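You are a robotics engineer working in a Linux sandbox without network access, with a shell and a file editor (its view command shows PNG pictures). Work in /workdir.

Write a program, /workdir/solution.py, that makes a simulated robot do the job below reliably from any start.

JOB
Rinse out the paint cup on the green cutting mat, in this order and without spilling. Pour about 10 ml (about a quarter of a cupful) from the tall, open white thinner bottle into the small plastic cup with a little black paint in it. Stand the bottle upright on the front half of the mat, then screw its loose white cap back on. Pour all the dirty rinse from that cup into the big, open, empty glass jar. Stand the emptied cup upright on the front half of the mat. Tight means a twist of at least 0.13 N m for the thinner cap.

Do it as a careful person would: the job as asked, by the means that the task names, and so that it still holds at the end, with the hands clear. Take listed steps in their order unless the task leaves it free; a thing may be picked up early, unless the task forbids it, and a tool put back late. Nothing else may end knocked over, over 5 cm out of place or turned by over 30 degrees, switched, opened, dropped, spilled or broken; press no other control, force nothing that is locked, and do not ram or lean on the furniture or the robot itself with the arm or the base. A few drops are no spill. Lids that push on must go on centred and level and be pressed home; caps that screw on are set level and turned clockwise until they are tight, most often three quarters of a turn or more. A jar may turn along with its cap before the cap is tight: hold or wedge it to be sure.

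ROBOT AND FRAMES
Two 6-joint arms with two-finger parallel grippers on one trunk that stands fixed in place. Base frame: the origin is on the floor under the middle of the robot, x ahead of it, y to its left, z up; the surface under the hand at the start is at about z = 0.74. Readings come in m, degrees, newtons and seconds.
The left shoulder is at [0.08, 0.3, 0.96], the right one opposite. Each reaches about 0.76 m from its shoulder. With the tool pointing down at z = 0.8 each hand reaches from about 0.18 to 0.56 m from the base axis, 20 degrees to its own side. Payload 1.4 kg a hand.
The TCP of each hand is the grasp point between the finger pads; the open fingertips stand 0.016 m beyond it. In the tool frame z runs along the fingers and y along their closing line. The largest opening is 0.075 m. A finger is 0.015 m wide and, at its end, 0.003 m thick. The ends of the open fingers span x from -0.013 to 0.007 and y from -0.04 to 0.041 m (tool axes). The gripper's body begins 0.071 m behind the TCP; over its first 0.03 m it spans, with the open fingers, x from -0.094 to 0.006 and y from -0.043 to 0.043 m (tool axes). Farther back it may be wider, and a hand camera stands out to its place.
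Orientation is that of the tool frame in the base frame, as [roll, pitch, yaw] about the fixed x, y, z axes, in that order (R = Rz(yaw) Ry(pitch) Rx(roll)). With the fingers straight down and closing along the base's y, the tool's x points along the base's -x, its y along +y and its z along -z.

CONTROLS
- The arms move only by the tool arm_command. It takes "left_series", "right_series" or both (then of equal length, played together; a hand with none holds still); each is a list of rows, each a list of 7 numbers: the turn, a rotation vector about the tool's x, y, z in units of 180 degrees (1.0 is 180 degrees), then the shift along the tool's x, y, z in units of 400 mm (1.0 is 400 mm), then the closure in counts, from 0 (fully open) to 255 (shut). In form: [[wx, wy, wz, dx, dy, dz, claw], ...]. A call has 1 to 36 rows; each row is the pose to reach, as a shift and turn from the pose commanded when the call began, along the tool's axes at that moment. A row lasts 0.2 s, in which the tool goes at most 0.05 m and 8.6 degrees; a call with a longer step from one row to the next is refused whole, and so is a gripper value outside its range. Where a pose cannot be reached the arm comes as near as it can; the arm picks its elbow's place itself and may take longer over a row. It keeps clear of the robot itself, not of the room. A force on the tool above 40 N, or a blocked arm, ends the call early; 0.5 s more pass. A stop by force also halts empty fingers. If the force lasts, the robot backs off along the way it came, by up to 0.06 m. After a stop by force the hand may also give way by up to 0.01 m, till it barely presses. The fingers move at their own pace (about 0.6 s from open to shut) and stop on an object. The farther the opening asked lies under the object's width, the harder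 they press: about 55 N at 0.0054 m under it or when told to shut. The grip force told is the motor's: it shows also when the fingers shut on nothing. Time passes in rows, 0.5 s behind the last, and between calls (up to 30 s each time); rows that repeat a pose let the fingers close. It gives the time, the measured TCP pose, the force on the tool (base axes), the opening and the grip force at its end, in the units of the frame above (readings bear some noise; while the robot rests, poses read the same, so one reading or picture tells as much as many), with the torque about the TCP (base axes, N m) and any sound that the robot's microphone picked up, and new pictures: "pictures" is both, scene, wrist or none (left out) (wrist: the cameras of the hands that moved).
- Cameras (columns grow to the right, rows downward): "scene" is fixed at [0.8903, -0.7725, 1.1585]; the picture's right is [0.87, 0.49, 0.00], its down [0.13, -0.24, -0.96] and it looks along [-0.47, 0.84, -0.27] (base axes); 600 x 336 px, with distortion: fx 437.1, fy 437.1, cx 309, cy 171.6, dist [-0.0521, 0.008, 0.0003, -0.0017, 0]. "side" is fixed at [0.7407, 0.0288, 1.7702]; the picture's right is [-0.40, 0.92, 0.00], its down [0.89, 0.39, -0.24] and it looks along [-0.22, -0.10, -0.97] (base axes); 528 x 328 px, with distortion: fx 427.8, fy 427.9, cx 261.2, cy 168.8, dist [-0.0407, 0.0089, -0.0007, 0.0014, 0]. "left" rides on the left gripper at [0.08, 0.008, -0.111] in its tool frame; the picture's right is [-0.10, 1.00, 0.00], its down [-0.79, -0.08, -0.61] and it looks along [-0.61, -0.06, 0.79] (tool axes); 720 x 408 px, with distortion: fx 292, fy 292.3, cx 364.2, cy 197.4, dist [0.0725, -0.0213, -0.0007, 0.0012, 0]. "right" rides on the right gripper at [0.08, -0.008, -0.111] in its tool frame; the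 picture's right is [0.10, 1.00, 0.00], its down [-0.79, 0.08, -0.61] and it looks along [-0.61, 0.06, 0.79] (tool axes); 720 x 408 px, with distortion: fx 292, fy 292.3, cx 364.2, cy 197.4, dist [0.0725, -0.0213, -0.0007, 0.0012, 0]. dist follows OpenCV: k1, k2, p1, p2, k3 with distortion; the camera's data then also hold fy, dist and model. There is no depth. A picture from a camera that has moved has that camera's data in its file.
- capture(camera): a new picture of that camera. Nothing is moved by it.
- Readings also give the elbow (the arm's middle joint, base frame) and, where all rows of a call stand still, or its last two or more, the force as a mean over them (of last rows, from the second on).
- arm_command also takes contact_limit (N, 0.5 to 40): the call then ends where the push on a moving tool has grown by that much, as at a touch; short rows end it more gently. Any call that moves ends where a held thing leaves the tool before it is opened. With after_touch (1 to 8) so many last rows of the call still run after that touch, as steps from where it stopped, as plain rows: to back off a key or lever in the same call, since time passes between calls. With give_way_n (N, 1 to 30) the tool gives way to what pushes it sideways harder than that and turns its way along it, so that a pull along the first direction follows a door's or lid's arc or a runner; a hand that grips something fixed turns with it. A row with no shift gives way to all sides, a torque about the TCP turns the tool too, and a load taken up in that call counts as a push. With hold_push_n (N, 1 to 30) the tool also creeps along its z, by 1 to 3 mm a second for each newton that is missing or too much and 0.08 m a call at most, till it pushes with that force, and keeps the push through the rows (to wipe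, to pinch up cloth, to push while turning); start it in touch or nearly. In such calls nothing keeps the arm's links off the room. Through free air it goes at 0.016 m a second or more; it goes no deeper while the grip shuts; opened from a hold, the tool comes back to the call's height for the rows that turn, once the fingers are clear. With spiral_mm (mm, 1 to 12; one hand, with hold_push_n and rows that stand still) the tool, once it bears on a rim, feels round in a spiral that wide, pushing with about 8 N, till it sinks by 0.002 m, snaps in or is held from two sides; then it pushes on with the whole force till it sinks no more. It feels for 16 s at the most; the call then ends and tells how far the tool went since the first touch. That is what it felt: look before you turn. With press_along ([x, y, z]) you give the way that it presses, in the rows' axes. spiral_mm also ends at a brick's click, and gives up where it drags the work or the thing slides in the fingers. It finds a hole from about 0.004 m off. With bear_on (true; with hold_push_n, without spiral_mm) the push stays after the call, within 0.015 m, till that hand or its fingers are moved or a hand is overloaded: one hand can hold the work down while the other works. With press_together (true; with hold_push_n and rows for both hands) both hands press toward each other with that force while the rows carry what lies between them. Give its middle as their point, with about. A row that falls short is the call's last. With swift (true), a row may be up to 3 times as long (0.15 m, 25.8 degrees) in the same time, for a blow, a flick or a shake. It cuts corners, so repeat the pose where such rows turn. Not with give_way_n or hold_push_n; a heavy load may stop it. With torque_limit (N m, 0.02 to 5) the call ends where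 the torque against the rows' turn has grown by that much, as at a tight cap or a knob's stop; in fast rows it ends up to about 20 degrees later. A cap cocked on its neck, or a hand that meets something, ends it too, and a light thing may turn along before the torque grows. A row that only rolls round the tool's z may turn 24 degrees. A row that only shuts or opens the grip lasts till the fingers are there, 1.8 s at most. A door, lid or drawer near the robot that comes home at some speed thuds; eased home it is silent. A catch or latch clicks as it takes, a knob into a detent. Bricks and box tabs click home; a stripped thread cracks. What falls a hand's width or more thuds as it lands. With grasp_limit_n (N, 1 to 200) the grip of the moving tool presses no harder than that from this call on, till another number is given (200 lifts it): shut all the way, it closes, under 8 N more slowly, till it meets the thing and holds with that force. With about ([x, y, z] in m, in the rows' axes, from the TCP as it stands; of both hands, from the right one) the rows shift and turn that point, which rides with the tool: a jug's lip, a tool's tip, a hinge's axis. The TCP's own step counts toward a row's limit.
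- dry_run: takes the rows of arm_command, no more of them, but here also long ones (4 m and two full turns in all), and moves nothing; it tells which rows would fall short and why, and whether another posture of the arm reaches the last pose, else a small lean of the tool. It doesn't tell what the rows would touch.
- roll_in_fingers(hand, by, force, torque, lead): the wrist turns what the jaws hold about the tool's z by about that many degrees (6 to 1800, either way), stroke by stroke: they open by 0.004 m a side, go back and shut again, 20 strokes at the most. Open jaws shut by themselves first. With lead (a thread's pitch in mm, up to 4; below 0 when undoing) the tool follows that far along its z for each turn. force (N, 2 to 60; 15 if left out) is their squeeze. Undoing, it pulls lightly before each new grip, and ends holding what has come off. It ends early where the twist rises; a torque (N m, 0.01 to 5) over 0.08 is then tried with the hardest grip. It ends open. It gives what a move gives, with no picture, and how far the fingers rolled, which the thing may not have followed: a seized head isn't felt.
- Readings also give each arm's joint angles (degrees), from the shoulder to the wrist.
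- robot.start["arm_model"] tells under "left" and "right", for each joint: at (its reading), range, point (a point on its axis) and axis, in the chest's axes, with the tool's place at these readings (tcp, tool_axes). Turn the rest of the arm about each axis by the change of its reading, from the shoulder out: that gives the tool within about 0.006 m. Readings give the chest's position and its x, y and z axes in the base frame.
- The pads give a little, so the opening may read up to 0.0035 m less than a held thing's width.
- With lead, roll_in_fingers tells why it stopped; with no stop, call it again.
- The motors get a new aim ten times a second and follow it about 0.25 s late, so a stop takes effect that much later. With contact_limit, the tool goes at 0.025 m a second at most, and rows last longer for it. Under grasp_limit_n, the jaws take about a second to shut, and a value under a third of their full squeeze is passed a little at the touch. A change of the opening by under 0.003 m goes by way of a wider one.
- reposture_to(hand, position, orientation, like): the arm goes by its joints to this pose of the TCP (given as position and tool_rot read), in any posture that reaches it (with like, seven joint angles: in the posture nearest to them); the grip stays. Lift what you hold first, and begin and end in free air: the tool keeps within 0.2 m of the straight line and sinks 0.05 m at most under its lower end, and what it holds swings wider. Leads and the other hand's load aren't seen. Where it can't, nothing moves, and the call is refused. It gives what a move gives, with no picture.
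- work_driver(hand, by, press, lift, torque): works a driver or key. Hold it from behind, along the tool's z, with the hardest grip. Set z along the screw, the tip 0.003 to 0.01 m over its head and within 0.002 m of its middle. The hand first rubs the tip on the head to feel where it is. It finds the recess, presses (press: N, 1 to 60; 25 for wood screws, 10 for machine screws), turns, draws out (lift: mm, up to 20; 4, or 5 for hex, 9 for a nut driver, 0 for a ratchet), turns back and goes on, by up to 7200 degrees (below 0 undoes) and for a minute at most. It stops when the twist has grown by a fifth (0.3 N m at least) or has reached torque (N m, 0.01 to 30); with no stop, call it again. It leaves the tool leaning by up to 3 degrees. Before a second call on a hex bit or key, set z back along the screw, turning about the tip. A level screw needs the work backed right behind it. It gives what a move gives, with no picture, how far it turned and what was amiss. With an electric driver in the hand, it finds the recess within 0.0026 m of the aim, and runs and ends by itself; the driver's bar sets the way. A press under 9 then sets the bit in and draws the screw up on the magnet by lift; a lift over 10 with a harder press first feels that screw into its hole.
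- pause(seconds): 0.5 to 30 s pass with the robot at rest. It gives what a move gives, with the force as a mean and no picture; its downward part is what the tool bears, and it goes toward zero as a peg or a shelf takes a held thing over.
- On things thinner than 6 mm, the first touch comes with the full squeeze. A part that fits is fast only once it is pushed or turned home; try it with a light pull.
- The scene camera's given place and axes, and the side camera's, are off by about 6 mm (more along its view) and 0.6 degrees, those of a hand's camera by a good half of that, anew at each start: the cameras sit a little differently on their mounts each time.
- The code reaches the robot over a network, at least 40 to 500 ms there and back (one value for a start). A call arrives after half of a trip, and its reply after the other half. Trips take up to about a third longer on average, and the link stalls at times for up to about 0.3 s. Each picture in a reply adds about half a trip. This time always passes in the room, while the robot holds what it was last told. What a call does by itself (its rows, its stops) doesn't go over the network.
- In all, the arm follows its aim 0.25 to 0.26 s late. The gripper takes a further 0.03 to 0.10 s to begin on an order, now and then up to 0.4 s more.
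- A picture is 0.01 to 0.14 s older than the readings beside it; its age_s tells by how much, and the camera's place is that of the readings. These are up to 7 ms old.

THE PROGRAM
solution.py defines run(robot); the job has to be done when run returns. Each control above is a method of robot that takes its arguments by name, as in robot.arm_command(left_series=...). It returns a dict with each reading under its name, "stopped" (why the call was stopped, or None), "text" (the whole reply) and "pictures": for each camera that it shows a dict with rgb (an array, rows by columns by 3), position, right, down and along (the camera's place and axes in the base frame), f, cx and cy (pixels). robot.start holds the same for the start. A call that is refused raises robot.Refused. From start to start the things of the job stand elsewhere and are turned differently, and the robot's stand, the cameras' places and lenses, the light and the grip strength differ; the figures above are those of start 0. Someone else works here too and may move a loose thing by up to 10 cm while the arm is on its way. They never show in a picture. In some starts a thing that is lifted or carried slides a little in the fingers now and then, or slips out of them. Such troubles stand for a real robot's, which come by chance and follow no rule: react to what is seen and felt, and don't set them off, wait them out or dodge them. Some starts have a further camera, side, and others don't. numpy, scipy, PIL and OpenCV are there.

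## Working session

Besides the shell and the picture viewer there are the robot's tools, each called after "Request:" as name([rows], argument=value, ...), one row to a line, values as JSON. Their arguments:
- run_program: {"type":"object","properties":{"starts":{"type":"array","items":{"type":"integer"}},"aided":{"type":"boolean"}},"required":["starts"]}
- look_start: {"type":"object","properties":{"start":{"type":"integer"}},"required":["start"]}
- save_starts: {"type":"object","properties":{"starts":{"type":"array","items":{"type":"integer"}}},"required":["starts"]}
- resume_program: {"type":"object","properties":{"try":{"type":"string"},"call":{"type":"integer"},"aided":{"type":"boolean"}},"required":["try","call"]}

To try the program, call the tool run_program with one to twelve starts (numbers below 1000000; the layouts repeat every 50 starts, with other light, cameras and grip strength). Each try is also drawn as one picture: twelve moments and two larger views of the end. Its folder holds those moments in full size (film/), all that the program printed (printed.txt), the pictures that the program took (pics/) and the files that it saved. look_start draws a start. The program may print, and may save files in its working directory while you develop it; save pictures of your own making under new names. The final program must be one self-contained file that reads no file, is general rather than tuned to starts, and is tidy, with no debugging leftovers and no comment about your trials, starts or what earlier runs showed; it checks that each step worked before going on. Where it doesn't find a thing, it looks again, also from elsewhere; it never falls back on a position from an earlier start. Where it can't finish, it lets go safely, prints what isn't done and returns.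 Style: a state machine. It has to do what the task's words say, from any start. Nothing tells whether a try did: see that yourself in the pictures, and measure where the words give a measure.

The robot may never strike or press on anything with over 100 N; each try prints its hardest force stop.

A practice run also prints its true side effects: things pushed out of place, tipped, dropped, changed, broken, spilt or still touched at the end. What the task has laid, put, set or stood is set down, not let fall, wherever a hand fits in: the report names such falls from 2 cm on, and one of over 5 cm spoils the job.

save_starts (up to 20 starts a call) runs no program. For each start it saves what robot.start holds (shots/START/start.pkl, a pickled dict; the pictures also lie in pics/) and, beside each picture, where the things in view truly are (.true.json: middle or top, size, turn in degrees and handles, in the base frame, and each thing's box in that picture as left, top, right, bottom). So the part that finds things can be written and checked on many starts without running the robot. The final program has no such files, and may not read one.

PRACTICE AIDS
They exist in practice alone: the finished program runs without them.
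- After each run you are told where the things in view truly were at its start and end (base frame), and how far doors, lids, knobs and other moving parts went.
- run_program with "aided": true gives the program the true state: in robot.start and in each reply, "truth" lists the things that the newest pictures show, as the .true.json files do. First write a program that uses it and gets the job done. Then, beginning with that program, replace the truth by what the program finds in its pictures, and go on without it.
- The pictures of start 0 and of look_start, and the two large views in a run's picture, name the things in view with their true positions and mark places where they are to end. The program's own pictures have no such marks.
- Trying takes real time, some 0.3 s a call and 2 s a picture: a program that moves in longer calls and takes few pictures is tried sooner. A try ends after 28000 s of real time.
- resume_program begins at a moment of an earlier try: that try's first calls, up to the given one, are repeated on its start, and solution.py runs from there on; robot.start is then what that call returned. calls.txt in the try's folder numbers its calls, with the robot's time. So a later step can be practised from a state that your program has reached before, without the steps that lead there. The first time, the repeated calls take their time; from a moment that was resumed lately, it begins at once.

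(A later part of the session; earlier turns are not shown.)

```bash
cd /workdir && ls && wc -l src/*.py dev/*.py && cat src/a_base.py src/b_vision.py
```

```text
dev
ld.py
mont.py
pics
runs
shots
solution.py
src
start0
v
   117 src/a_base.py
   367 src/b_vision.py
   271 src/c_arm.py
   155 src/d_world.py
   296 src/e_plan.py
   244 src/f_job.py
    17 dev/e1.py
    25 dev/e2.py
    12 dev/e3.py
    22 dev/e4.py
     5 dev/e5.py
     8 dev/ed.py
    50 dev/exp.py
    13 dev/f1.py
    51 dev/f2.py
    37 dev/g1.py
    40 dev/g2.py
    10 dev/g3.py
    33 dev/g4.py
    32 dev/g5.py
    15 dev/g6.py
     9 dev/g7.py
     9 dev/g8.py
    64 dev/h.py
     3 dev/h1.py
     9 dev/h2.py
     9 dev/h3.py
     9 dev/h4.py
     9 dev/h5.py
    21 dev/h6.py
    14 dev/h7.py
    25 dev/h8.py
    58 dev/kin.py
    26 dev/log.py
    18 dev/p1.py
    10 dev/p2.py
    19 dev/s1.py
  2132 total
"""Rinse out a paint cup: pour thinner into it, cap the bottle, empty the cup into the jar.

Places are given in the mat's frame: its axes follow the printed grid, x and y are close to
those of the robot's base, and z is the height over the mat. Every picture from a hand camera
is located on that grid, which also calibrates the arm. The things are solids of revolution
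and are found by their outlines. Lengths are in metres; angles are in degrees, except for
joint angles and rotation vectors, which are in radians.
"""
import itertools
from collections import namedtuple

import cv2
import numpy as np
from scipy import ndimage
from scipy.spatial import cKDTree
from scipy.spatial.transform import Rotation

TABLE_HEIGHT = 0.742
GRID_PITCH = 0.0254
UP = np.array([0.0, 0.0, 1.0])


class Setback(Exception):
    """A step did not work; the state machine decides how to go on."""


# --------------------------------------------------------------------------- geometry

def rotation(vector):
    return cv2.Rodrigues(np.asarray(vector, float).reshape(3, 1))[0]


def rotation_vector(matrix):
    return Rotation.from_matrix(matrix).as_rotvec()


def about_y(degrees):
    return rotation([0, np.radians(degrees), 0])


def about_z(degrees):
    return rotation([0, 0, np.radians(degrees)])


def pose(axes, place):
    result = np.eye(4)
    result[:3, :3], result[:3, 3] = axes, place
    return result


def standing(xy, z=0.0):
    return pose(np.eye(3), [xy[0], xy[1], z])


def inverse(frame):
    return pose(frame[:3, :3].T, -frame[:3, :3].T @ frame[:3, 3])


def transform(frame, points):
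    return np.asarray(points) @ frame[:3, :3].T + frame[:3, 3]


def shifted(frame, shift):
    return pose(frame[:3, :3], frame[:3, 3] + shift)


def turned(frame, turn, pivot):
    return pose(turn @ frame[:3, :3], pivot + turn @ (frame[:3, 3] - pivot))


def nudged(frame, twist):
    """The frame shifted by twist[:3] and turned about its own origin by twist[3:]."""
    return pose(rotation(twist[3:]) @ frame[:3, :3], frame[:3, 3] + twist[:3])


def twist_between(start, end):
    turn = cv2.Rodrigues(end[:3, :3] @ start[:3, :3].T)[0].ravel()
    return np.concatenate([end[:3, 3] - start[:3, 3], turn])


def unit(vectors):
    return vectors / (np.linalg.norm(vectors, axis=-1, keepdims=True) + 1e-12)


def distance(a, b):
    return float(np.linalg.norm(np.subtract(a, b)))


def direction(heading):
    return about_z(heading)[:, 0]


def heading_of(vector):
    return float(np.degrees(np.arctan2(vector[1], vector[0])))


def tilt_of(frame):
    return float(np.degrees(np.arccos(np.clip(frame[2, 2], -1, 1))))


def aligning(a, b):
    """The shortest turn that takes the unit vector a to the unit vector b."""
    axis = np.cross(a, b)
    return rotation(unit(axis) * np.arctan2(np.linalg.norm(axis), a @ b))


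def tool_axes(heading, pitch):
    """Fingers along the heading, pitch below level, closing level, camera underneath."""
    return about_z(heading) @ about_y(90 + pitch)


def tool_at(place, heading, pitch, point=(0, 0, 0)):
    """The tool pose that has the given point of the tool frame at the place."""
    axes = tool_axes(heading, pitch)
    return pose(axes, place - axes @ point)


# --------------------------------------------------------------------------- pictures

FULL_OPENING = 0.075
# Sections through a finger, in the tool frame: z, x of the back edge, thickness.
FINGER_SECTIONS = np.array([(0.016, -0.009, 0.003), (-0.014, -0.033, 0.007), (-0.034, -0.052, 0.015),
                            (-0.045, -0.070, 0.020), (-0.053, -0.094, 0.023), (-0.070, -0.094, 0.025)])
FINGER_FRONT = 0.007
PALM_Z = -0.060


class View:
    """One picture with the camera's model and pose."""

    def __init__(self, picture):
        self.rgb = np.asarray(picture["rgb"], np.float32)
        self.matrix = np.array([[picture["f"], 0, picture["cx"]],
                                [0, picture.get("fy", picture["f"]), picture["cy"]], [0, 0, 1.0]])
        self.distortion = np.asarray(picture.get("dist", np.zeros(5)), float)
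        axes = np.array([picture["right"], picture["down"], picture["along"]]).T
        self.pose = pose(Rotation.from_matrix(axes).as_matrix(), picture["position"] - TABLE_HEIGHT * UP)
        self.smooth = cv2.GaussianBlur(self.rgb, (0, 0), 0.8)
        # Red over green is low on the mat and on its lines, and high on all else, even on glass.
        red, green, blue = cv2.split(self.smooth)
        self.pale = np.minimum(red / (green + 3), 1)
        self.mat = ((self.pale < 0.62) & (green > 0.9 * blue) & (green > 15)).astype(np.float32)
        self.tool, self.opening = None, FULL_OPENING
        self.hand_mask = np.zeros(self.pale.shape, np.float32)

    def project(self, points):
        local = (np.asarray(points) - self.pose[:3, 3]) @ self.pose[:3, :3]
        depth = np.maximum(local[..., 2], 1e-3)
        x, y = local[..., 0] / depth, local[..., 1] / depth
        k1, k2, p1, p2, k3 = self.distortion
        xc, yc = np.clip(x, -1.4, 1.4), np.clip(y, -1.0, 1.0)
        r2 = xc * xc + yc * yc
        gain = 1 + r2 * (k1 + r2 * (k2 + r2 * k3))
        u = x * gain + 2 * p1 * xc * yc + p2 * (r2 + 2 * xc * xc)
        v = y * gain + 2 * p2 * xc * yc + p1 * (r2 + 2 * yc * yc)
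        return np.stack([u, v], -1) * self.matrix.diagonal()[:2] + self.matrix[:2, 2]

    def rays(self, pixels):
        """Lines of sight in the camera's own axes."""
        flat = cv2.undistortPointsIter(np.asarray(pixels, float).reshape(-1, 1, 2), self.matrix,
                                       self.distortion, None, None, (3, 20, 1e-6)).reshape(-1, 2)
        return np.column_stack([flat, np.ones(len(flat))])

    @staticmethod
    def sample(image, pixels, outside=None):
        lead = pixels.shape[:-1]
        flat = np.clip(pixels.reshape(-1, 2), -1e4, 1e4).astype(np.float32)
        padded = np.zeros((len(flat) // 1024 + 1, 1024, 2), np.float32)
        padded.reshape(-1, 2)[:len(flat)] = flat
        border = cv2.BORDER_REPLICATE if outside is None else cv2.BORDER_CONSTANT
        values = cv2.remap(image, padded, None, cv2.INTER_LINEAR, borderMode=border, borderValue=outside or 0)
        return values.reshape((-1,) + image.shape[2:])[:len(flat)].reshape(lead + image.shape[2:])

    def silhouette(self, clouds):
        """The part of the picture that the hulls of these clouds of points cover, with a margin."""
        mask = np.zeros(self.pale.shape, np.uint8)
        for cloud in clouds:
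            pixels = np.clip(self.project(cloud), -5000, 5000)
            cv2.fillConvexPoly(mask, cv2.convexHull(pixels.round().astype(np.int32)), 1)
        return cv2.dilate(mask, np.ones((7, 7), np.uint8)).astype(np.float32)

    def attach(self, tool, opening):
        """Marks where the camera's own fingers (1) and palm (2) cover the picture."""
        self.tool, self.opening = tool, opening
        fingers = [[(x, side * (opening / 2 + y), z) for z, back, thick in pair
                    for x in (FINGER_FRONT, back) for y in (0, thick)]
                   for side in (-1, 1) for pair in zip(FINGER_SECTIONS, FINGER_SECTIONS[1:])]
        palm = [list(itertools.product((FINGER_FRONT, -0.094), (-0.05, 0.05), (PALM_Z, -0.11)))]
        self.hand_mask = np.maximum(self.silhouette(transform(tool, fingers)),
                                    2 * self.silhouette(transform(tool, palm)))

    def at(self, image, points):
        return self.sample(image, self.project(points))

    def sees(self, points):
        """Which of the points are in the picture and not behind the camera's own hand."""
        cover = self.sample(self.hand_mask, self.project(points), outside=2)
        if self.tool is None:
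            return cover < 0.1
        between = np.abs((points - self.tool[:3, 3]) @ self.tool[:3, 1]) < self.opening / 2 + 0.002
        return cover < np.where(between, 1.1, 0.1)


# --------------------------------------------------------------------------- the mat's grid

def grid_line_pixels(view):
    """Points on the mat's thin bright lines, with the lines' directions."""
    image = view.rgb[..., 1] + 0.5 * view.rgb[..., 2]
    ground = cv2.GaussianBlur(image, (0, 0), 4.0)
    gx, gy, xx, yy, xy = (ndimage.gaussian_filter(image, 1.1, order, truncate=5)
                          for order in ((0, 1), (1, 0), (0, 2), (2, 0), (1, 1)))
    root = np.hypot((xx - yy) / 2, xy)
    across, along = (xx + yy) / 2 - root, (xx + yy) / 2 + root
    angle = 0.5 * np.arctan2(2 * xy, xx - yy) + np.pi / 2
    nx, ny = np.cos(angle), np.sin(angle)
    step = -(gx * nx + gy * ny) / np.minimum(across, -1e-6)
    keep = ndimage.binary_erosion(view.mat, iterations=3)
    keep &= (-across > 0.02 * ground + 0.5) & (np.abs(along) < -0.4 * across) & (np.abs(step) < 0.55)
    rows, columns = np.nonzero(keep)
    pixels = np.column_stack([columns + (step * nx)[keep], rows + (step * ny)[keep]])
    return pixels, np.column_stack([-ny[keep], nx[keep]])


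def on_mat(camera, rays):
    lines = rays @ camera[:3, :3].T
    return camera[:2, 3] - lines[:, :2] * (camera[2, 3] / np.minimum(lines[:, 2:], -0.01))


def jacobian(function, x, step=1e-5):
    value = function(x)
    return value, np.stack([(function(x + step * e) - value) / step for e in np.eye(len(x))], -1)


def off_grid(lengths):
    return (lengths + GRID_PITCH / 2) % GRID_PITCH - GRID_PITCH / 2


def square_up(camera, pixels, tangents, rays):
    """Turns the camera until the stretches of line that it sees run along the x and y axes."""
    a, b = cKDTree(pixels).query_pairs(24, output_type="ndarray").T
    chords = pixels[b] - pixels[a]
    straightness = np.minimum(*(np.abs((unit(chords) * tangents[end]).sum(1)) for end in (a, b)))
    on_one_line = (np.linalg.norm(chords, axis=1) > 17) & (straightness > 0.987)
    planes = unit(np.cross(rays[a[on_one_line]], rays[b[on_one_line]]))
    for scale in np.repeat([0.08, 0.04, 0.02], 5):
        normals = planes @ camera[:3, :3].T
        axis = np.eye(3)[np.abs(normals[:, :2]).argmin(1)]
        miss, slope = (normals * axis).sum(1), np.cross(normals, axis)
        weighted = slope.T / (1 + (miss / scale) ** 2) ** 2
        camera = nudged(camera, np.r_[0, 0, 0, -np.linalg.solve(weighted @ slope + np.eye(3), weighted @ miss)])
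    return camera


def locate_on_grid(view, spread):
    """Fits the camera's pose to the grid, beginning at view.pose with the covariance spread.

    Gives the pose, its information matrix and the crossing of the grid that goes with the pose,
    or None where too little of the grid shows.
    """
    pixels, tangents = grid_line_pixels(view)
    if len(pixels) < 600:
        return None
    rays, ahead, beside = (view.rays(pixels + step) for step in (0, tangents, tangents[:, ::-1] * (1, -1)))
    uncalibrated = np.trace(spread[3:, 3:]) > np.radians(1.5) ** 2
    camera = square_up(view.pose, pixels, tangents, rays) if uncalibrated else view.pose
    places = on_mat(camera, rays)
    course = np.abs(unit(on_mat(camera, ahead) - places))
    family = np.eye(2, dtype=bool)[course.argmin(1)]
    pixel_size = np.abs(on_mat(camera, beside) - places)[family]
    keep = (course.min(1) < 0.25) & (pixel_size < 0.004) & (pixel_size > 1e-4) & (rays @ camera[2, :3] < -0.12)
    if family[keep].sum(0).min() < (200 if uncalibrated else 100):
        return None
    rays, family, pixel_size, offsets = rays[keep], family[keep], pixel_size[keep], places[keep] - camera[:2, 3]

    scales = 1 + np.linspace(-1, 1, 61) * (0.03 if uncalibrated else 0.008) / max(camera[2, 3], 0.03)
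    waves = np.array([[np.exp(2j * np.pi * scale * offsets[family[:, k], k] / GRID_PITCH).sum() for k in (0, 1)]
                      for scale in scales])
    best = np.abs(waves).sum(1).argmax()
    crossing = camera[:2, 3] + np.angle(waves[best]) / (2 * np.pi) * GRID_PITCH
    camera = shifted(camera, camera[2, 3] * (scales[best] - 1) * UP)

    prior = np.linalg.inv(9 * spread)
    trust = min(0.7, 1500 / len(rays))
    for scale in np.repeat([2.0, 1.0, 0.6], 3):
        lines, slope = jacobian(lambda twist: (on_mat(nudged(camera, twist), rays) - crossing)[family], np.zeros(6))
        miss = off_grid(lines) / pixel_size
        slope /= pixel_size[:, None]
        weighted = trust * slope.T / (1 + (miss / scale) ** 2) ** 2
        information = weighted @ slope
        pull = prior @ twist_between(camera, view.pose)
        camera = nudged(camera, np.linalg.solve(information + prior, pull - weighted @ miss))
    hits, by_chance = np.abs(miss) < 0.8, 1.6 * pixel_size / GRID_PITCH
    return (camera, information, crossing) if min(np.mean((hits - by_chance)[f]) for f in family.T) > 0.2 else None


# --------------------------------------------------------------------------- outlines

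BORDER, CREASE, LINE = range(3)
RING = np.array([direction(heading) for heading in range(0, 360, 30)])


class Shape:
    """A solid of revolution about z.

    profile holds (radius, z) from foot to top. Each ring is (radius, z, first, last, kind): an
    edge that shows from first to last degrees on either side of the direction to the camera.
    """

    def __init__(self, profile, rings, spacing):
        self.profile = np.array(profile) / 1000
        self.radius, self.height = self.profile.max(0)
        sides = []
        for a, b in zip(self.profile, self.profile[1:]):
            count = int(distance(a, b) / spacing + 0.5)
            sides += [(*(a + (b - a) * (k + 0.5) / count), *unit(b - a)) for k in range(count)]
        self.sides = np.array(sides)
        arcs = []
        for radius, z, first, last, kind in rings:
            count = max(2, int(np.radians(last - first) * radius / 1000 / spacing))
            angles = np.radians(first + (last - first) * (np.arange(count) + 0.5) / count)
            arcs += [(radius / 1000, z / 1000, sign * angle, kind) for angle in angles for sign in (-1, 1)]
        self.arcs = np.array(arcs)
        self.kinds = np.concatenate([np.full(2 * len(sides), BORDER), self.arcs[:, 3].astype(int)])
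        levels = np.linspace(0, self.height, int(self.height / 0.013) + 2)
        self.surface = np.vstack([self.radius_at(z) * RING + z * UP for z in levels])

    def radius_at(self, z):
        return np.interp(z, self.profile[:, 1], self.profile[:, 0])

    def edges(self, eye):
        """Points on the edges seen from eye (any leading axes), and the edges' directions there."""
        facing = np.arctan2(eye[..., 1:2], eye[..., 0:1])
        r, z, dr, dz = np.tile(self.sides, (2, 1)).T
        hand = np.repeat([-1, 1], len(self.sides))
        cosine = (r - dr / dz * (z - eye[..., 2:3])) / (np.hypot(eye[..., 0:1], eye[..., 1:2]) + 1e-6)
        angle = facing + hand * np.arccos(np.clip(cosine, -1, 1))
        angle = np.concatenate([angle, facing + self.arcs[:, 2]], -1)
        r, z = np.concatenate([r, self.arcs[:, 0]]), np.concatenate([z, self.arcs[:, 1]])
        dr, dz = (np.pad(hand * part, (0, len(self.arcs))) for part in (dr, dz))
        around = np.arange(len(r)) >= len(hand)
        c, s, one = np.cos(angle), np.sin(angle), np.ones_like(angle)
        return (np.stack([r * c, r * s, z * one], -1),
                np.stack([dr * c - around * s, dr * s + around * c, dz * one], -1))

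    def gap(self, points):
        """Roughly how far points, given in the shape's own frame, lie outside it."""
        radial, z = np.hypot(points[..., 0], points[..., 1]), points[..., 2]
        beside, beyond = radial - self.radius_at(z), np.maximum(z - self.height, -z)
        return np.where((beside > 0) & (beyond > 0), np.hypot(beside, beyond), np.maximum(beside, beyond))


BOTTLE = Shape([(30.3, 5), (30.3, 137), (29, 143), (26.2, 149), (21.5, 154), (14.3, 159), (12.9, 164), (12.5, 178)],
               [(29.3, 2, 0, 70, BORDER), (30, 137, 0, 65, CREASE), (30, 120.5, 0, 65, CREASE),
                (12.3, 178.3, 0, 180, CREASE)], 0.003)
CAP = Shape([(15.2, 0), (15.2, 16)], [(15.1, 0, 0, 80, BORDER), (15, 16, 0, 80, CREASE), (15, 16.2, 95, 180, BORDER)],
            0.0015)
CUP = Shape([(15.9, 0), (22.2, 38)], [(15.6, 0, 0, 70, BORDER), (22.5, 37.9, 0, 180, LINE)], 0.002)
JAR = Shape([(34.2, 4), (34.2, 70), (32.3, 76), (29.5, 83), (28.3, 92)],
            [(33.8, 2.7, 0, 70, BORDER), (27.5, 92, 0, 180, LINE)], 0.004)


def edge_pixels(view, points, tangents):
    """Where edges lie in the picture, and their normals, which point outward on a border."""
    pixels = view.project(points)
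    along = unit(view.project(points + 1e-4 * tangents) - pixels)
    return pixels, along[..., ::-1] * (-1, 1)


def edge_candidates(view, pixels, normals, kinds, reach):
    """The strongest edges across each model edge: their offsets in pixels and strengths (0 to 1)."""
    steps = np.arange(-reach - 2, reach + 2.01, 0.5)
    across = pixels[:, None] + steps[:, None] * normals[:, None]
    along = (normals[:, ::-1] * (1, -1))[:, None]
    colour = np.mean([view.sample(view.smooth, across + k * along) for k in (-1, 0, 1)], 0)
    colour = ndimage.gaussian_filter1d(colour, 1.0, axis=1)
    change = colour[:, 2:] - colour[:, :-2]
    level = ndimage.uniform_filter1d(colour, 13, axis=1)[:, 1:-1] + 12
    response = np.linalg.norm(change / level, axis=-1)
    red = np.pad(colour[..., 0], ((0, 0), (2, 2)), "edge")
    ridge = np.maximum(2 * red[:, 3:-3] - red[:, 6:] - red[:, :-6], 0) / level[..., 0]
    response = np.where((kinds == LINE)[:, None], ridge, response)
    before, peak, after = response[:, :-2], response[:, 1:-1], response[:, 2:]
    offsets = steps[2:-2] + 0.25 * (after - before) / np.maximum(2 * peak - before - after, 1e-6)
    strengths = np.where((peak >= before) & (peak > after), peak ** 2 / (peak ** 2 + 0.1 ** 2), 0)
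    order = np.argsort(-strengths, 1)[:, :6]
    return np.take_along_axis(offsets, order, 1).clip(-99, 99), np.take_along_axis(strengths, order, 1)


def match_edges(slope, offsets, strengths, x, widths):
    """Moves x (in units of its prior spread) so that the model's edges meet the candidates."""
    start = x
    for width in widths:
        misses = offsets - (slope @ x)[:, None]
        votes = strengths * np.exp(-0.5 * (misses / width) ** 2)
        shares = votes / (votes.sum(1, keepdims=True) + 0.15)
        weighted = 0.3 * slope.T / width ** 2
        x = np.linalg.solve(weighted * shares.sum(1) @ slope + np.eye(len(start)),
                            weighted @ (shares * offsets).sum(1))
    support = (strengths * np.exp(-0.5 * (offsets - (slope @ x)[:, None]) ** 2)).max(1)
    return x, support


def fit_edges(views, model, spread):
    """Finds the parameters at which model(view, x) -> (points, tangents, kinds) fits the views.

    The parameters are expected near zero, within spread. Gives them and the share of the
    model's visible edges that the pictures bear out.
    """
    spread = np.asarray(spread, float)
    x, support = np.zeros(len(spread)), np.zeros(1)
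    for stage in range(3):
        parts = []
        for view in views:
            points, tangents, kinds = model(view, x * spread)
            seen = view.sees(points)
            if seen.sum() < 10:
                continue
            pixels, normals = edge_pixels(view, points[seen], tangents[seen])
            _, motion = jacobian(lambda y: view.project(model(view, y * spread)[0][seen]), x, 1e-2)
            slope = np.einsum("nij,ni->nj", motion, normals)
            reach = 4 if stage else int(np.clip(2.5 * np.median(np.linalg.norm(slope, axis=1)), 4, 30))
            offsets, strengths = edge_candidates(view, pixels, normals, kinds[seen], reach)
            parts.append((slope, offsets + (slope @ x)[:, None], strengths))
        if not parts:
            return np.zeros(len(spread)), 0.0
        slope, offsets, strengths = (np.concatenate(part) for part in zip(*parts))
        starts = [x]
        if stage == 0:
            guesses = np.random.default_rng(0).normal(size=(800, len(x))) * np.linspace(0.3, 1.3, 800)[:, None]
            misses = (offsets[::2] - (guesses @ slope[::2].T)[..., None]).astype(np.float32)
            merit = (strengths[::2] / (1 + (misses / 2.5) ** 2)).max(2).sum(1)
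            starts += list(guesses[np.argsort(-merit)[:8]])
        widths = np.repeat([1.5, 1.0, 0.7] if stage else [3.0, 2.0, 1.2], 3)
        x, support = max((match_edges(slope, offsets, strengths, start, widths) for start in starts),
                         key=lambda result: result[1].sum() - result[0] @ result[0])
    return x * spread, float(support.mean())


def fit_shape(views, shape, frame, shift, lift=0.0, lean=0.0, pivot=0.0):
    """Refines a shape's pose; gives the pose and how well it is borne out (0 to 1).

    It may be off by about shift across its axis and lift along it, and lean by about lean
    degrees about the point of its axis at the height pivot.
    """
    def placed(x):
        return frame @ shifted(turned(np.eye(4), rotation([x[3], x[4], 0]), pivot * UP), x[:3])

    def model(view, x):
        where = placed(x)
        points, tangents = shape.edges(transform(inverse(where), view.pose[:3, 3]))
        return transform(where, points), tangents @ where[:3, :3].T, shape.kinds

    x, support = fit_edges(views, model, [shift, shift, lift, np.radians(lean), np.radians(lean)])
    return placed(x), support


# Edges of a finger that its camera sees (mm): both ends as (x, distance behind the pad, z), and a count.
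FINGER_EDGES = [((-4, -0.2, 15), (-35, 1.3, -16), 16), ((6, 0, 4), (8.5, 1.6, -48.7), 12),
                ((8.5, 1.3, 13.2), (8.3, 6.2, -14), 12), ((8.3, 6.2, -14), (8.4, 22.6, -54), 16),
                ((5.2, 0.5, 16.3), (5.5, 1.7, 16.6), 3)]
RACK_EDGE = ((7, -30, -63.6), (7, -2, -63.6), 20)
RAIL_EDGE = ((-1, -33, -69.8), (-1, -15, -69.8), 12)


def fit_mount(pictures, mount):
    """The camera's true pose in the tool frame, from where the open fingers show in its pictures."""
    views = [View(picture) for picture in pictures]
    for view in views:
        view.pose = mount
    points, tangents = [], []
    camera_side = np.sign(mount[1, 3])
    for side, own_edge in ((camera_side, RACK_EDGE), (-camera_side, RAIL_EDGE)):
        for first, last, count in FINGER_EDGES + [own_edge]:
            a, b = (np.array([first, last]) / 1000 + (0, FULL_OPENING / 2, 0)) * (1, side, 1)
            points += [a + (b - a) * (k + 0.5) / count for k in range(count)]
            tangents += [unit(b - a)] * count

    def model(_, x):
        return transform(nudged(np.eye(4), x), points), np.array(tangents), np.full(len(points), CREASE)

    x, support = fit_edges(views, model, [0.003] * 3 + [0.004] * 3)
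    return inverse(nudged(np.eye(4), x)) @ mount if support > 0.45 else mount
```

```bash
cd /workdir && cat src/c_arm.py src/d_world.py
```

```text
# --------------------------------------------------------------------------- arms

JOINTS = [0, 1, 3, 4, 5, 6]
# How far each joint trails its command while it slides against its friction.
FRICTION_LAG = np.radians([0.14, 0.65, 0.40, 0.22, 0.18, 0.20])
STIFFNESS = np.array([75, 75, 75, 17, 10, 8])  # N m a radian
# Calibration terms: joint offsets, sag of the pitch joints, play, the base's shift, the camera's seat.
OFFSET, SAG, PLAY, BASE, SEAT = slice(0, 6), slice(6, 12), slice(12, 18), slice(18, 21), slice(21, 27)
CALIBRATION_SPREAD = np.concatenate([np.radians([0.4, 0.7, 0.9, 2.5, 2.5, 2.5]), np.radians([0, 0.4, 0.4, 0.4, 0.4, 0]),
                                     np.radians([0.1, 0.08, 0.1, 0.12, 0.15, 0.15]), [0.0025, 0.0025, 0.002],
                                     [0.0006] * 3, np.radians([0.3] * 3)])


class Arm:
    """Kinematics and calibration of one arm. Joint angles q are true ones unless called a reading."""

    def __init__(self, side, start):
        self.side = side
        model = start["arm_model"][side]
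        chest = pose(np.array(start["chest axes"]).T, start["chest position"] - TABLE_HEIGHT * UP)
        self.home = np.radians(model["at"])[JOINTS]
        self.limits = np.radians(model["range"])[JOINTS].T
        self.axes = unit(np.array(model["axis"])[JOINTS]) @ chest[:3, :3].T
        self.points = transform(chest, np.array(model["point"])[JOINTS])
        self.home_tool = chest @ pose(Rotation.from_matrix(np.array(model["tool_axes"]).T).as_matrix(), model["tcp"])
        # The readings are more nearly right about the TCP's place than about the tool's turn.
        spread = np.diag(CALIBRATION_SPREAD)
        spread[BASE] -= self.chain(self.home[None])[1][0, :3] @ spread[OFFSET]
        self.terms, self.covariance = np.zeros(len(spread)), spread @ spread.T
        self.reading = self.home
        self.read(start)
        self.mount = None
        self.command, self.sliding = self.reading.copy(), np.zeros(6)
        self.claw = 0
        self.held, self.grip = None, None
        self.lift, self.lift_point = 0.0, np.zeros(3)

    def chain(self, q):
        """Tool poses, Jacobians and points on the joint axes for rows of joint angles."""
        turn, shift = np.tile(np.eye(3), (len(q), 1, 1)), np.zeros((len(q), 3))
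        axes, points = [], []
        for axis, point, angle in zip(self.axes, self.points, (q - self.home).T):
            axes.append(turn @ axis)
            points.append(turn @ point + shift)
            turn = turn @ Rotation.from_rotvec(angle[:, None] * axis).as_matrix()
            shift = points[-1] - turn @ point
        tools = np.tile(np.eye(4), (len(q), 1, 1))
        tools[:, :3, :3], tools[:, :3, 3] = turn, shift
        tools = tools @ self.home_tool
        axes, points = np.stack(axes, 1), np.stack(points, 1)
        slopes = np.concatenate([np.cross(axes, tools[:, None, :3, 3] - points), axes], 2)
        return tools, slopes.transpose(0, 2, 1), points

    def tool_for(self, q):
        return shifted(self.chain(q[None])[0][0], self.terms[BASE])

    def solve(self, goals):
        """Joint angles for tool poses, and by how many degrees each stays inside the arm's limits."""
        goals = np.array(goals).reshape(-1, 4, 4)
        places = goals[:, :3, 3] - self.terms[BASE]
        q = np.tile(self.home, (len(goals), 1))
        reach, home_reach = places - self.points[0], self.home_tool[:3, 3] - self.points[0]
        q[:, 0] += self.axes[0, 2] * (np.arctan2(reach[:, 1], reach[:, 0]) - np.arctan2(*home_reach[1::-1]))
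        low, high = self.limits.copy()
        low[2] = np.radians(22)  # keeps the elbow bent
        weights = np.array([1, 1, 1, 0.2, 0.2, 0.2])
        busy = np.ones(len(goals), bool)
        for _ in range(30):
            tools, slopes, _ = self.chain(q[busy])
            turns = Rotation.from_matrix(goals[busy, :3, :3] @ tools[:, :3, :3].transpose(0, 2, 1)).as_rotvec()
            miss = np.column_stack([places[busy] - tools[:, :3, 3], turns]) * weights
            size = np.linalg.norm(miss, axis=1)
            slopes = (slopes * weights[:, None]).transpose(0, 2, 1)
            damping = (1e-7 + 0.05 * size ** 2)[:, None, None] * np.eye(6)
            step = np.linalg.solve(slopes @ slopes.transpose(0, 2, 1) + damping, slopes @ miss[..., None])[..., 0]
            q[busy] = np.clip(q[busy] + step / np.maximum(1, 2 * np.abs(step).max(1, keepdims=True)), low, high)
            busy[busy] = size > 1e-4
            if not busy.any():
                break
        return q, np.where(busy, -1, np.degrees(np.minimum(q - low, high - q).min(1)))

    def offsets(self, q):
        """True joint angles less their readings, and how that varies with the sag terms."""
        lever = self.chain(q)[1][:, 2] / 0.3
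        return self.terms[OFFSET] + self.terms[SAG] * lever + self.terms[PLAY], lever

    def read(self, reply):
        joints = np.radians(reply[self.side + "_joint angles"])[JOINTS]
        tools, slopes, _ = self.chain(joints[None])
        slope = slopes[0, :3]
        miss = reply[self.side + "_position"] - TABLE_HEIGHT * UP - tools[0, :3, 3]
        joints += slope.T @ np.linalg.solve(slope @ slope.T + 0.02 * np.eye(3), miss)
        kept = np.ones(len(self.terms))
        kept[PLAY] = 0.95 * np.exp(-np.abs(joints - self.reading) / np.radians(15))
        self.terms *= kept
        self.covariance = self.covariance * np.outer(kept, kept) + np.diag((1 - kept ** 2) * CALIBRATION_SPREAD ** 2)
        self.reading = joints
        self.opening = reply[self.side + "_gripper_width"]
        self.force = np.array(reply[self.side + "_force"])
        self.torque = np.array(reply[self.side + "_ft_torque"])

    @property
    def q(self):
        return self.reading + self.offsets(self.reading[None])[0][0]

    @property
    def tool(self):
        return self.tool_for(self.q)

    def camera_for(self, tool):
        return tool @ nudged(np.eye(4), self.terms[SEAT]) @ self.mount

    def camera_slope(self):
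        """How the camera's pose changes with the calibration terms."""
        tool, slope = self.tool, np.zeros((6, len(self.terms)))
        joints = self.chain(self.q[None])[1][0]
        slope[:, OFFSET] = slope[:, PLAY] = joints
        slope[:, SAG] = joints * self.offsets(self.reading[None])[1]
        slope[:3, BASE] = np.eye(3)
        slope[:, SEAT] = np.kron(np.eye(2), tool[:3, :3])
        slope[:3] += np.cross(slope[3:].T, (self.camera_for(tool) - tool)[:3, 3]).T
        return slope

    def learn(self, camera, noise):
        """Adjusts the calibration to a measured camera pose with the covariance noise."""
        before = self.terms.copy()
        for _ in range(3):
            slope = self.camera_slope()
            gain = self.covariance @ slope.T @ np.linalg.inv(slope @ self.covariance @ slope.T + noise)
            miss = twist_between(self.camera_for(self.tool), camera)
            self.terms = before + gain @ (miss + slope @ (self.terms - before))
        self.covariance = self.covariance - gain @ slope @ self.covariance

    def locate(self, picture, origin):
        """Makes a view of a picture from this hand, and learns from the grid in it.

        origin is a crossing of the grid; the first picture that shows the grid fixes it.
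        """
        view = View(picture)
        view.pose = self.camera_for(self.tool)
        slope = self.camera_slope()
        floor = np.diag([0.0001] * 3 + [0.0003] * 3) ** 2
        found = locate_on_grid(view, slope @ self.covariance @ slope.T + floor)
        if found:
            camera, information, crossing = found
            noise = np.linalg.inv(information + np.eye(6)) + floor
            # Turn and height come first: they tell which cell of the grid lies under the camera.
            self.learn(camera, 4 * noise + np.diag([1, 1, 0, 0, 0, 0]))
            slide = (self.camera_for(self.tool) - camera)[:2, 3]
            origin = crossing + slide if origin is None else origin
            slide += off_grid(origin - crossing - slide)
            self.learn(shifted(camera, [*slide, 0]), noise)
        view.pose, view.on_grid = self.camera_for(self.tool), bool(found)
        view.attach(self.tool, self.opening)
        return view, origin

    def commands(self, path):
        """What to command so that the soft joints follow the path despite their friction.

        The tool then also pulls upward with self.lift newtons at self.lift_point.
        """
        tools, slopes, _ = self.chain(path)
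        wrenches = np.column_stack([np.tile(UP, (len(path), 1)), np.cross(tools[:, :3, :3] @ self.lift_point, UP)])
        strain = self.lift * np.einsum("nij,ni->nj", slopes, wrenches) / STIFFNESS
        readings, result = path - self.offsets(path)[0], []
        for previous, reading in zip([self.reading, *readings], readings):
            self.sliding = np.clip(self.sliding + (reading - previous) / np.radians(0.15), -1, 1)
            result.append(reading + FRICTION_LAG * self.sliding)
        return result + strain

    def rows(self, commands):
        tools = self.chain(np.vstack([self.command, commands]))[0]
        steps = inverse(tools[0]) @ tools[1:]
        self.command = commands[-1].copy()
        return [[*map(float, rotation_vector(step[:3, :3]) / np.pi), *map(float, step[:3, 3] / 0.4), self.claw]
                for step in steps]

    def timed(self, route, pace):
        """Joint angles, one set a row, that run through the route with a soft start and stop.

        At pace 1 the tool goes up to 0.035 m or 6 degrees in a row.
        """
        route = np.vstack([self.q, route])
        fine = np.vstack([np.linspace(a, b, 12, endpoint=False) for a, b in zip(route, route[1:])] + [route[-1]])
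        tools = self.chain(fine)[0]
        twists = np.array([twist_between(a, b) for a, b in zip(tools, tools[1:])])
        effort = np.max([np.linalg.norm(twists[:, :3], axis=1) / 0.035,
                         np.linalg.norm(twists[:, 3:], axis=1) / np.radians(6),
                         np.abs(np.diff(fine, axis=0)).max(1) / np.radians(10)], 0)
        along = np.concatenate([[0], np.cumsum(effort / pace + 1e-9)])
        count = int(along[-1] + min(3, 1 + 3 * along[-1]))
        speeds = np.minimum(np.minimum(np.arange(count), np.arange(count)[::-1]) + 1, 3)
        marks = np.cumsum(speeds) / speeds.sum() * along[-1]
        return np.column_stack([np.interp(marks, along, joint) for joint in fine.T])


def straight(start, end, point=(0, 0, 0)):
    """Poses from start (left out) to end that carry the given point of the frame along a line."""
    a, b = transform(start, point), transform(end, point)
    turn = twist_between(start, end)[3:]
    count = int(max(distance(a, b) / 0.015, np.linalg.norm(turn) / np.radians(6))) + 1
    result = []
    for share in np.arange(1, count + 1) / count:
        axes = rotation(share * turn) @ start[:3, :3]
        result.append(pose(axes, a + share * (b - a) - axes @ point))
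    return result


def through(*poses):
    return [step for start, end in zip(poses, poses[1:]) for step in straight(start, end)]


class Body:
    """Moves the arms and takes their pictures."""

    def __init__(self, robot):
        self.robot = robot
        self.left, self.right = self.arms = [Arm(side, robot.start) for side in ("left", "right")]
        self.time = robot.start["time"]
        self.origin = None

    def other(self, arm):
        return self.left if arm is self.right else self.right

    def send(self, **arguments):
        try:
            reply = self.robot.arm_command(**arguments)
        except self.robot.Refused as refusal:
            raise Setback(f"a move was refused ({refusal})") from refusal
        self.time = reply["time"]
        for arm in self.arms:
            arm.read(reply)
        return reply

    def play(self, paths, learn=0.5, rest=0, **options):
        """Plays timed paths. The share learn of a miss at their end is made up for from then on."""
        count = max(map(len, paths.values())) + rest
        paths = {arm: np.pad(path, ((0, count - len(path)), (0, 0)), "edge") for arm, path in paths.items()}
        commands = {arm: arm.commands(path) for arm, path in paths.items()}
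        for first in range(0, count, 36):
            series = {arm.side + "_series": arm.rows(commands[arm][first:first + 36]) for arm in paths}
            reply = self.send(**series, **options)
            if reply["stopped"]:
                for arm in paths:
                    arm.command, arm.sliding = arm.reading.copy(), np.zeros(6)
                raise Setback(f"a move was stopped ({reply['stopped']})")
        for arm, path in paths.items():
            arm.command += learn * np.clip(arm.q - path[-1], -0.02, 0.02)
        return reply

    def follow(self, arm, poses, pace=1.0, **options):
        route, margins = arm.solve(poses)
        if margins.min() < 0:
            raise Setback(f"the {arm.side} arm cannot reach along its way")
        return self.play({arm: arm.timed(route, pace)}, **options)

    def move(self, arm, goal, pace=1.0, **options):
        return self.follow(arm, straight(arm.tool, goal), pace, **options)

    def set_grip(self, arm, opening, force=200):
        arm.claw = int(round(255 * (1 - opening / FULL_OPENING)))
        self.send(**{arm.side + "_series": arm.rows(np.tile(arm.command, (2, 1)))}, grasp_limit_n=force)

    def picture(self, arm):
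        return self.robot.capture(camera=arm.side)["pictures"][arm.side]

    def look(self, arm, picture=None):
        view, self.origin = arm.locate(picture or self.picture(arm), self.origin)
        return view


# --------------------------------------------------------------------------- what is on the mat

SHAPES = {"bottle": BOTTLE, "cap": CAP, "cup": CUP, "spare cup": CUP, "jar": JAR}
# The least outline score and the least support of a fit at which a shape counts as found.
EVIDENCE = {BOTTLE: (0.3, 0.42), CAP: (0.65, 0.58), CUP: (0.35, 0.55), JAR: (0.3, 0.48)}
CELL = GRID_PITCH / 10


def cells_in(low, high, step=CELL):
    return np.stack(np.meshgrid(np.arange(low[0], high[0], step), np.arange(low[1], high[1], step), [0.0],
                                indexing="ij"), -1)[:, :, 0]


def mat_bounds(views):
    """The corners of the green patch on the table, or None where no view shows it."""
    cells = cells_in((0.2, -0.7), (1.0, 0.7), 0.004)
    votes = np.zeros(cells.shape[:2])
    for view in views:
        votes += view.sees(cells) * (view.at(view.mat, cells) - 0.3)
    labels, count = ndimage.label(ndimage.binary_opening(votes > 0, iterations=2))
    sizes = np.bincount(labels.ravel(), minlength=2)[1:]
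    if sizes.max() < 500:
        return None
    patch = np.isin(labels, 1 + np.nonzero(sizes > 0.2 * sizes.max())[0])
    xs, ys = cells[patch.sum(1) > 12, 0, 0], cells[0, patch.sum(0) > 6, 1]
    return np.array([xs[0], ys[0]]), np.array([xs[-1], ys[-1]])


def outline_scores(views, shape, places):
    """For each place, how well the views show the shape standing there against the mat."""
    scores = np.full(len(places), -1.0)
    opaque = shape in (BOTTLE, CAP)
    cloud = shape.surface[::7] * (0.8, 0.8, 0.9)
    alive = np.arange(len(places))
    for view in views:
        covered = view.sample(view.pale, view.project(places[alive, None] + cloud), outside=1) > 0.4
        alive = alive[covered.mean(1) > (0.85 if opaque else 0.5)]
    total, count = np.zeros(len(alive)), np.zeros(len(alive))
    for view in views if len(alive) else []:
        points, tangents = (part[:, shape.kinds != CREASE][:, ::3] for part in shape.edges(view.pose[:3, 3] - places[alive]))
        points = points + places[alive, None]
        pixels, normals = edge_pixels(view, points, tangents)
        inner, middle, outer = (view.sample(view.pale, pixels + k * normals) for k in (-2, 0, 3))
        line = shape.kinds[shape.kinds != CREASE][::3] == LINE
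        merit = np.clip((np.where(line, middle, np.maximum(inner, middle) / 2 + inner / 2) - outer) / 0.3, -1, 1)
        bright = view.sample(view.smooth, pixels - 2.5 * normals).min(-1) > 90
        if opaque:
            merit = np.where(bright, merit + 0.15, -0.3)
        elif shape is JAR:
            merit = np.where(bright, np.minimum(merit, 0), merit)
        seen = view.sees(points)
        total += (merit * seen).sum(1)
        count += np.maximum(seen.sum(1), 0.6 * seen.shape[1])
    scores[alive] = total / np.maximum(count, 1)
    return scores


def find_standing(views, shape, low, high):
    """The poses at which the shape is seen standing between two corners, the surest first."""
    least_score, least_support = EVIDENCE[shape]
    places = cells_in(low, high).reshape(-1, 3)
    scores = outline_scores(views, shape, places)
    found = []
    for _ in range(6):
        best = scores.argmax()
        if scores[best] < least_score:
            break
        frame, support = fit_shape(views, shape, standing(places[best]), 0.002)
        if support > least_support:
            found.append((scores[best] + support, frame))
        scores[np.linalg.norm(places - places[best], axis=1) < 1.6 * shape.radius] = -1
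    return [frame for _, frame in sorted(found, key=lambda item: -item[0])]


def bottom_brightness(views, frame):
    """How bright a cup's bottom is, at its darkest, against the mat around it."""
    middle = frame[:3, 3]
    return min((np.median(view.at(view.smooth, middle + 0.008 * RING + 0.004 * UP)[:, 1])
                / np.median(view.at(view.smooth, middle + 0.04 * RING)[:, 1])
                for view in views if view.sees(middle)), default=np.inf)


def liquid_in(view, frame):
    """The millilitres in a standing cup, from how far up the liquid hides the mat behind its far wall."""
    levels = np.arange(0.001, 0.034, 0.0001)
    radii = CUP.radius_at(levels) - 0.0009
    behind = heading_of(frame[:3, 3] - view.pose[:3, 3])
    wall = np.array([direction(behind + aside) for aside in range(-48, 49, 4)])
    colour = view.at(view.smooth, frame[:3, 3] + radii[:, None, None] * wall + levels[:, None, None] * UP)
    rise = ndimage.gaussian_filter1d(np.median(colour[..., 1] - colour[..., 0], 1), 8, order=1, mode="nearest")
    return float(np.pi * (radii[:rise.argmax()] ** 2).sum() * 100)


class Bench:
    """What is known of the mat and of the things on it."""

    VOXEL = 2 * CELL

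    def __init__(self, low, high):
        self.low, self.high = low, high
        self.things = {}
        self.corner, self.field = np.zeros(3), np.ones((2, 2, 2))

    def take_stock(self, views, names):
        """Finds the named things anew and maps all else that stands on the mat."""
        self.things = {}
        for shape in (BOTTLE, CAP, CUP, JAR):
            wanted = [name for name in names if SHAPES[name] is shape]
            frames = [frame for frame in (find_standing(views, shape, self.low, self.high) if wanted else [])
                      if all(distance(frame[:2, 3], other[:2, 3]) > shape.radius + SHAPES[name].radius - 0.01
                             for name, other in self.things.items())]
            if shape is CUP and "cup" in wanted:
                frames = sorted(frames[:2], key=lambda frame: bottom_brightness(views, frame))
                if frames and bottom_brightness(views, frames[0]) > 1.15:
                    wanted.remove("cup")
            self.things.update(zip(wanted, frames))
        self.map_clutter(views)

    def map_clutter(self, views):
        """Space is free where some view shows the bare mat through it, and above that."""
        def clear(points):
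            return np.any([view.sees(points) & (view.at(view.mat, points) > 0.5) for view in views], 0)

        cells = cells_in(self.low - 0.16, self.high + 0.2, self.VOXEL)
        known = [transform(frame, SHAPES[name].surface) for name, frame in self.things.items()]
        explained = np.array([view.at(view.silhouette(known), cells) > 0.5 for view in views])
        seen = np.array([view.sees(cells) for view in views])
        inside = np.all((cells[..., :2] > self.low + 0.008) & (cells[..., :2] < self.high - 0.008), -1)
        covered = inside & ~clear(cells) & ((seen & ~explained).any(0) | ~explained.any(0))
        labels, _ = ndimage.label(covered, np.ones((3, 3)))
        covered &= np.bincount(labels.ravel())[labels] > 4
        heights = np.full(covered.shape, -1.0)
        for z in np.arange(0.005, 0.245, 0.005):
            heights[covered] = z
            covered[covered] = ~clear(cells[covered] + z * UP)
        # Off the mat nothing proves space free, so it counts as taken, but for the aisle at the left.
        x, y = cells[..., 0], cells[..., 1]
        heights[(x > self.low[0]) & ((x > self.high[0]) | (y < self.low[1]) | (y > self.high[1] + 0.15))] = 0.18
        solid = np.arange(0, 0.32, self.VOXEL) <= heights[..., None]
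        self.corner, self.field = cells[0, 0], (ndimage.distance_transform_edt(~solid) - 0.5) * self.VOXEL

    def clutter_gap(self, points):
        voxels = np.moveaxis((points - self.corner) / self.VOXEL, -1, 0)
        return ndimage.map_coordinates(self.field, voxels, order=1, mode="nearest")

    def table_gap(self, points):
        beside = np.maximum(self.low[0] - points[..., 0], points[..., 1] - self.high[1]) - 0.015
        return np.where(beside > 0, np.hypot(beside, np.maximum(points[..., 2], 0)), points[..., 2])

    def on_front_half(self, places):
        """Which places lie well inside the front half of the mat."""
        x, y = places[..., 0] - self.low[0], places[..., 1] - (self.low[1] + self.high[1]) / 2
        return (x > 0.032) & (x < 0.2) & (np.abs(y) < (self.high[1] - self.low[1]) / 2 - 0.08)
```

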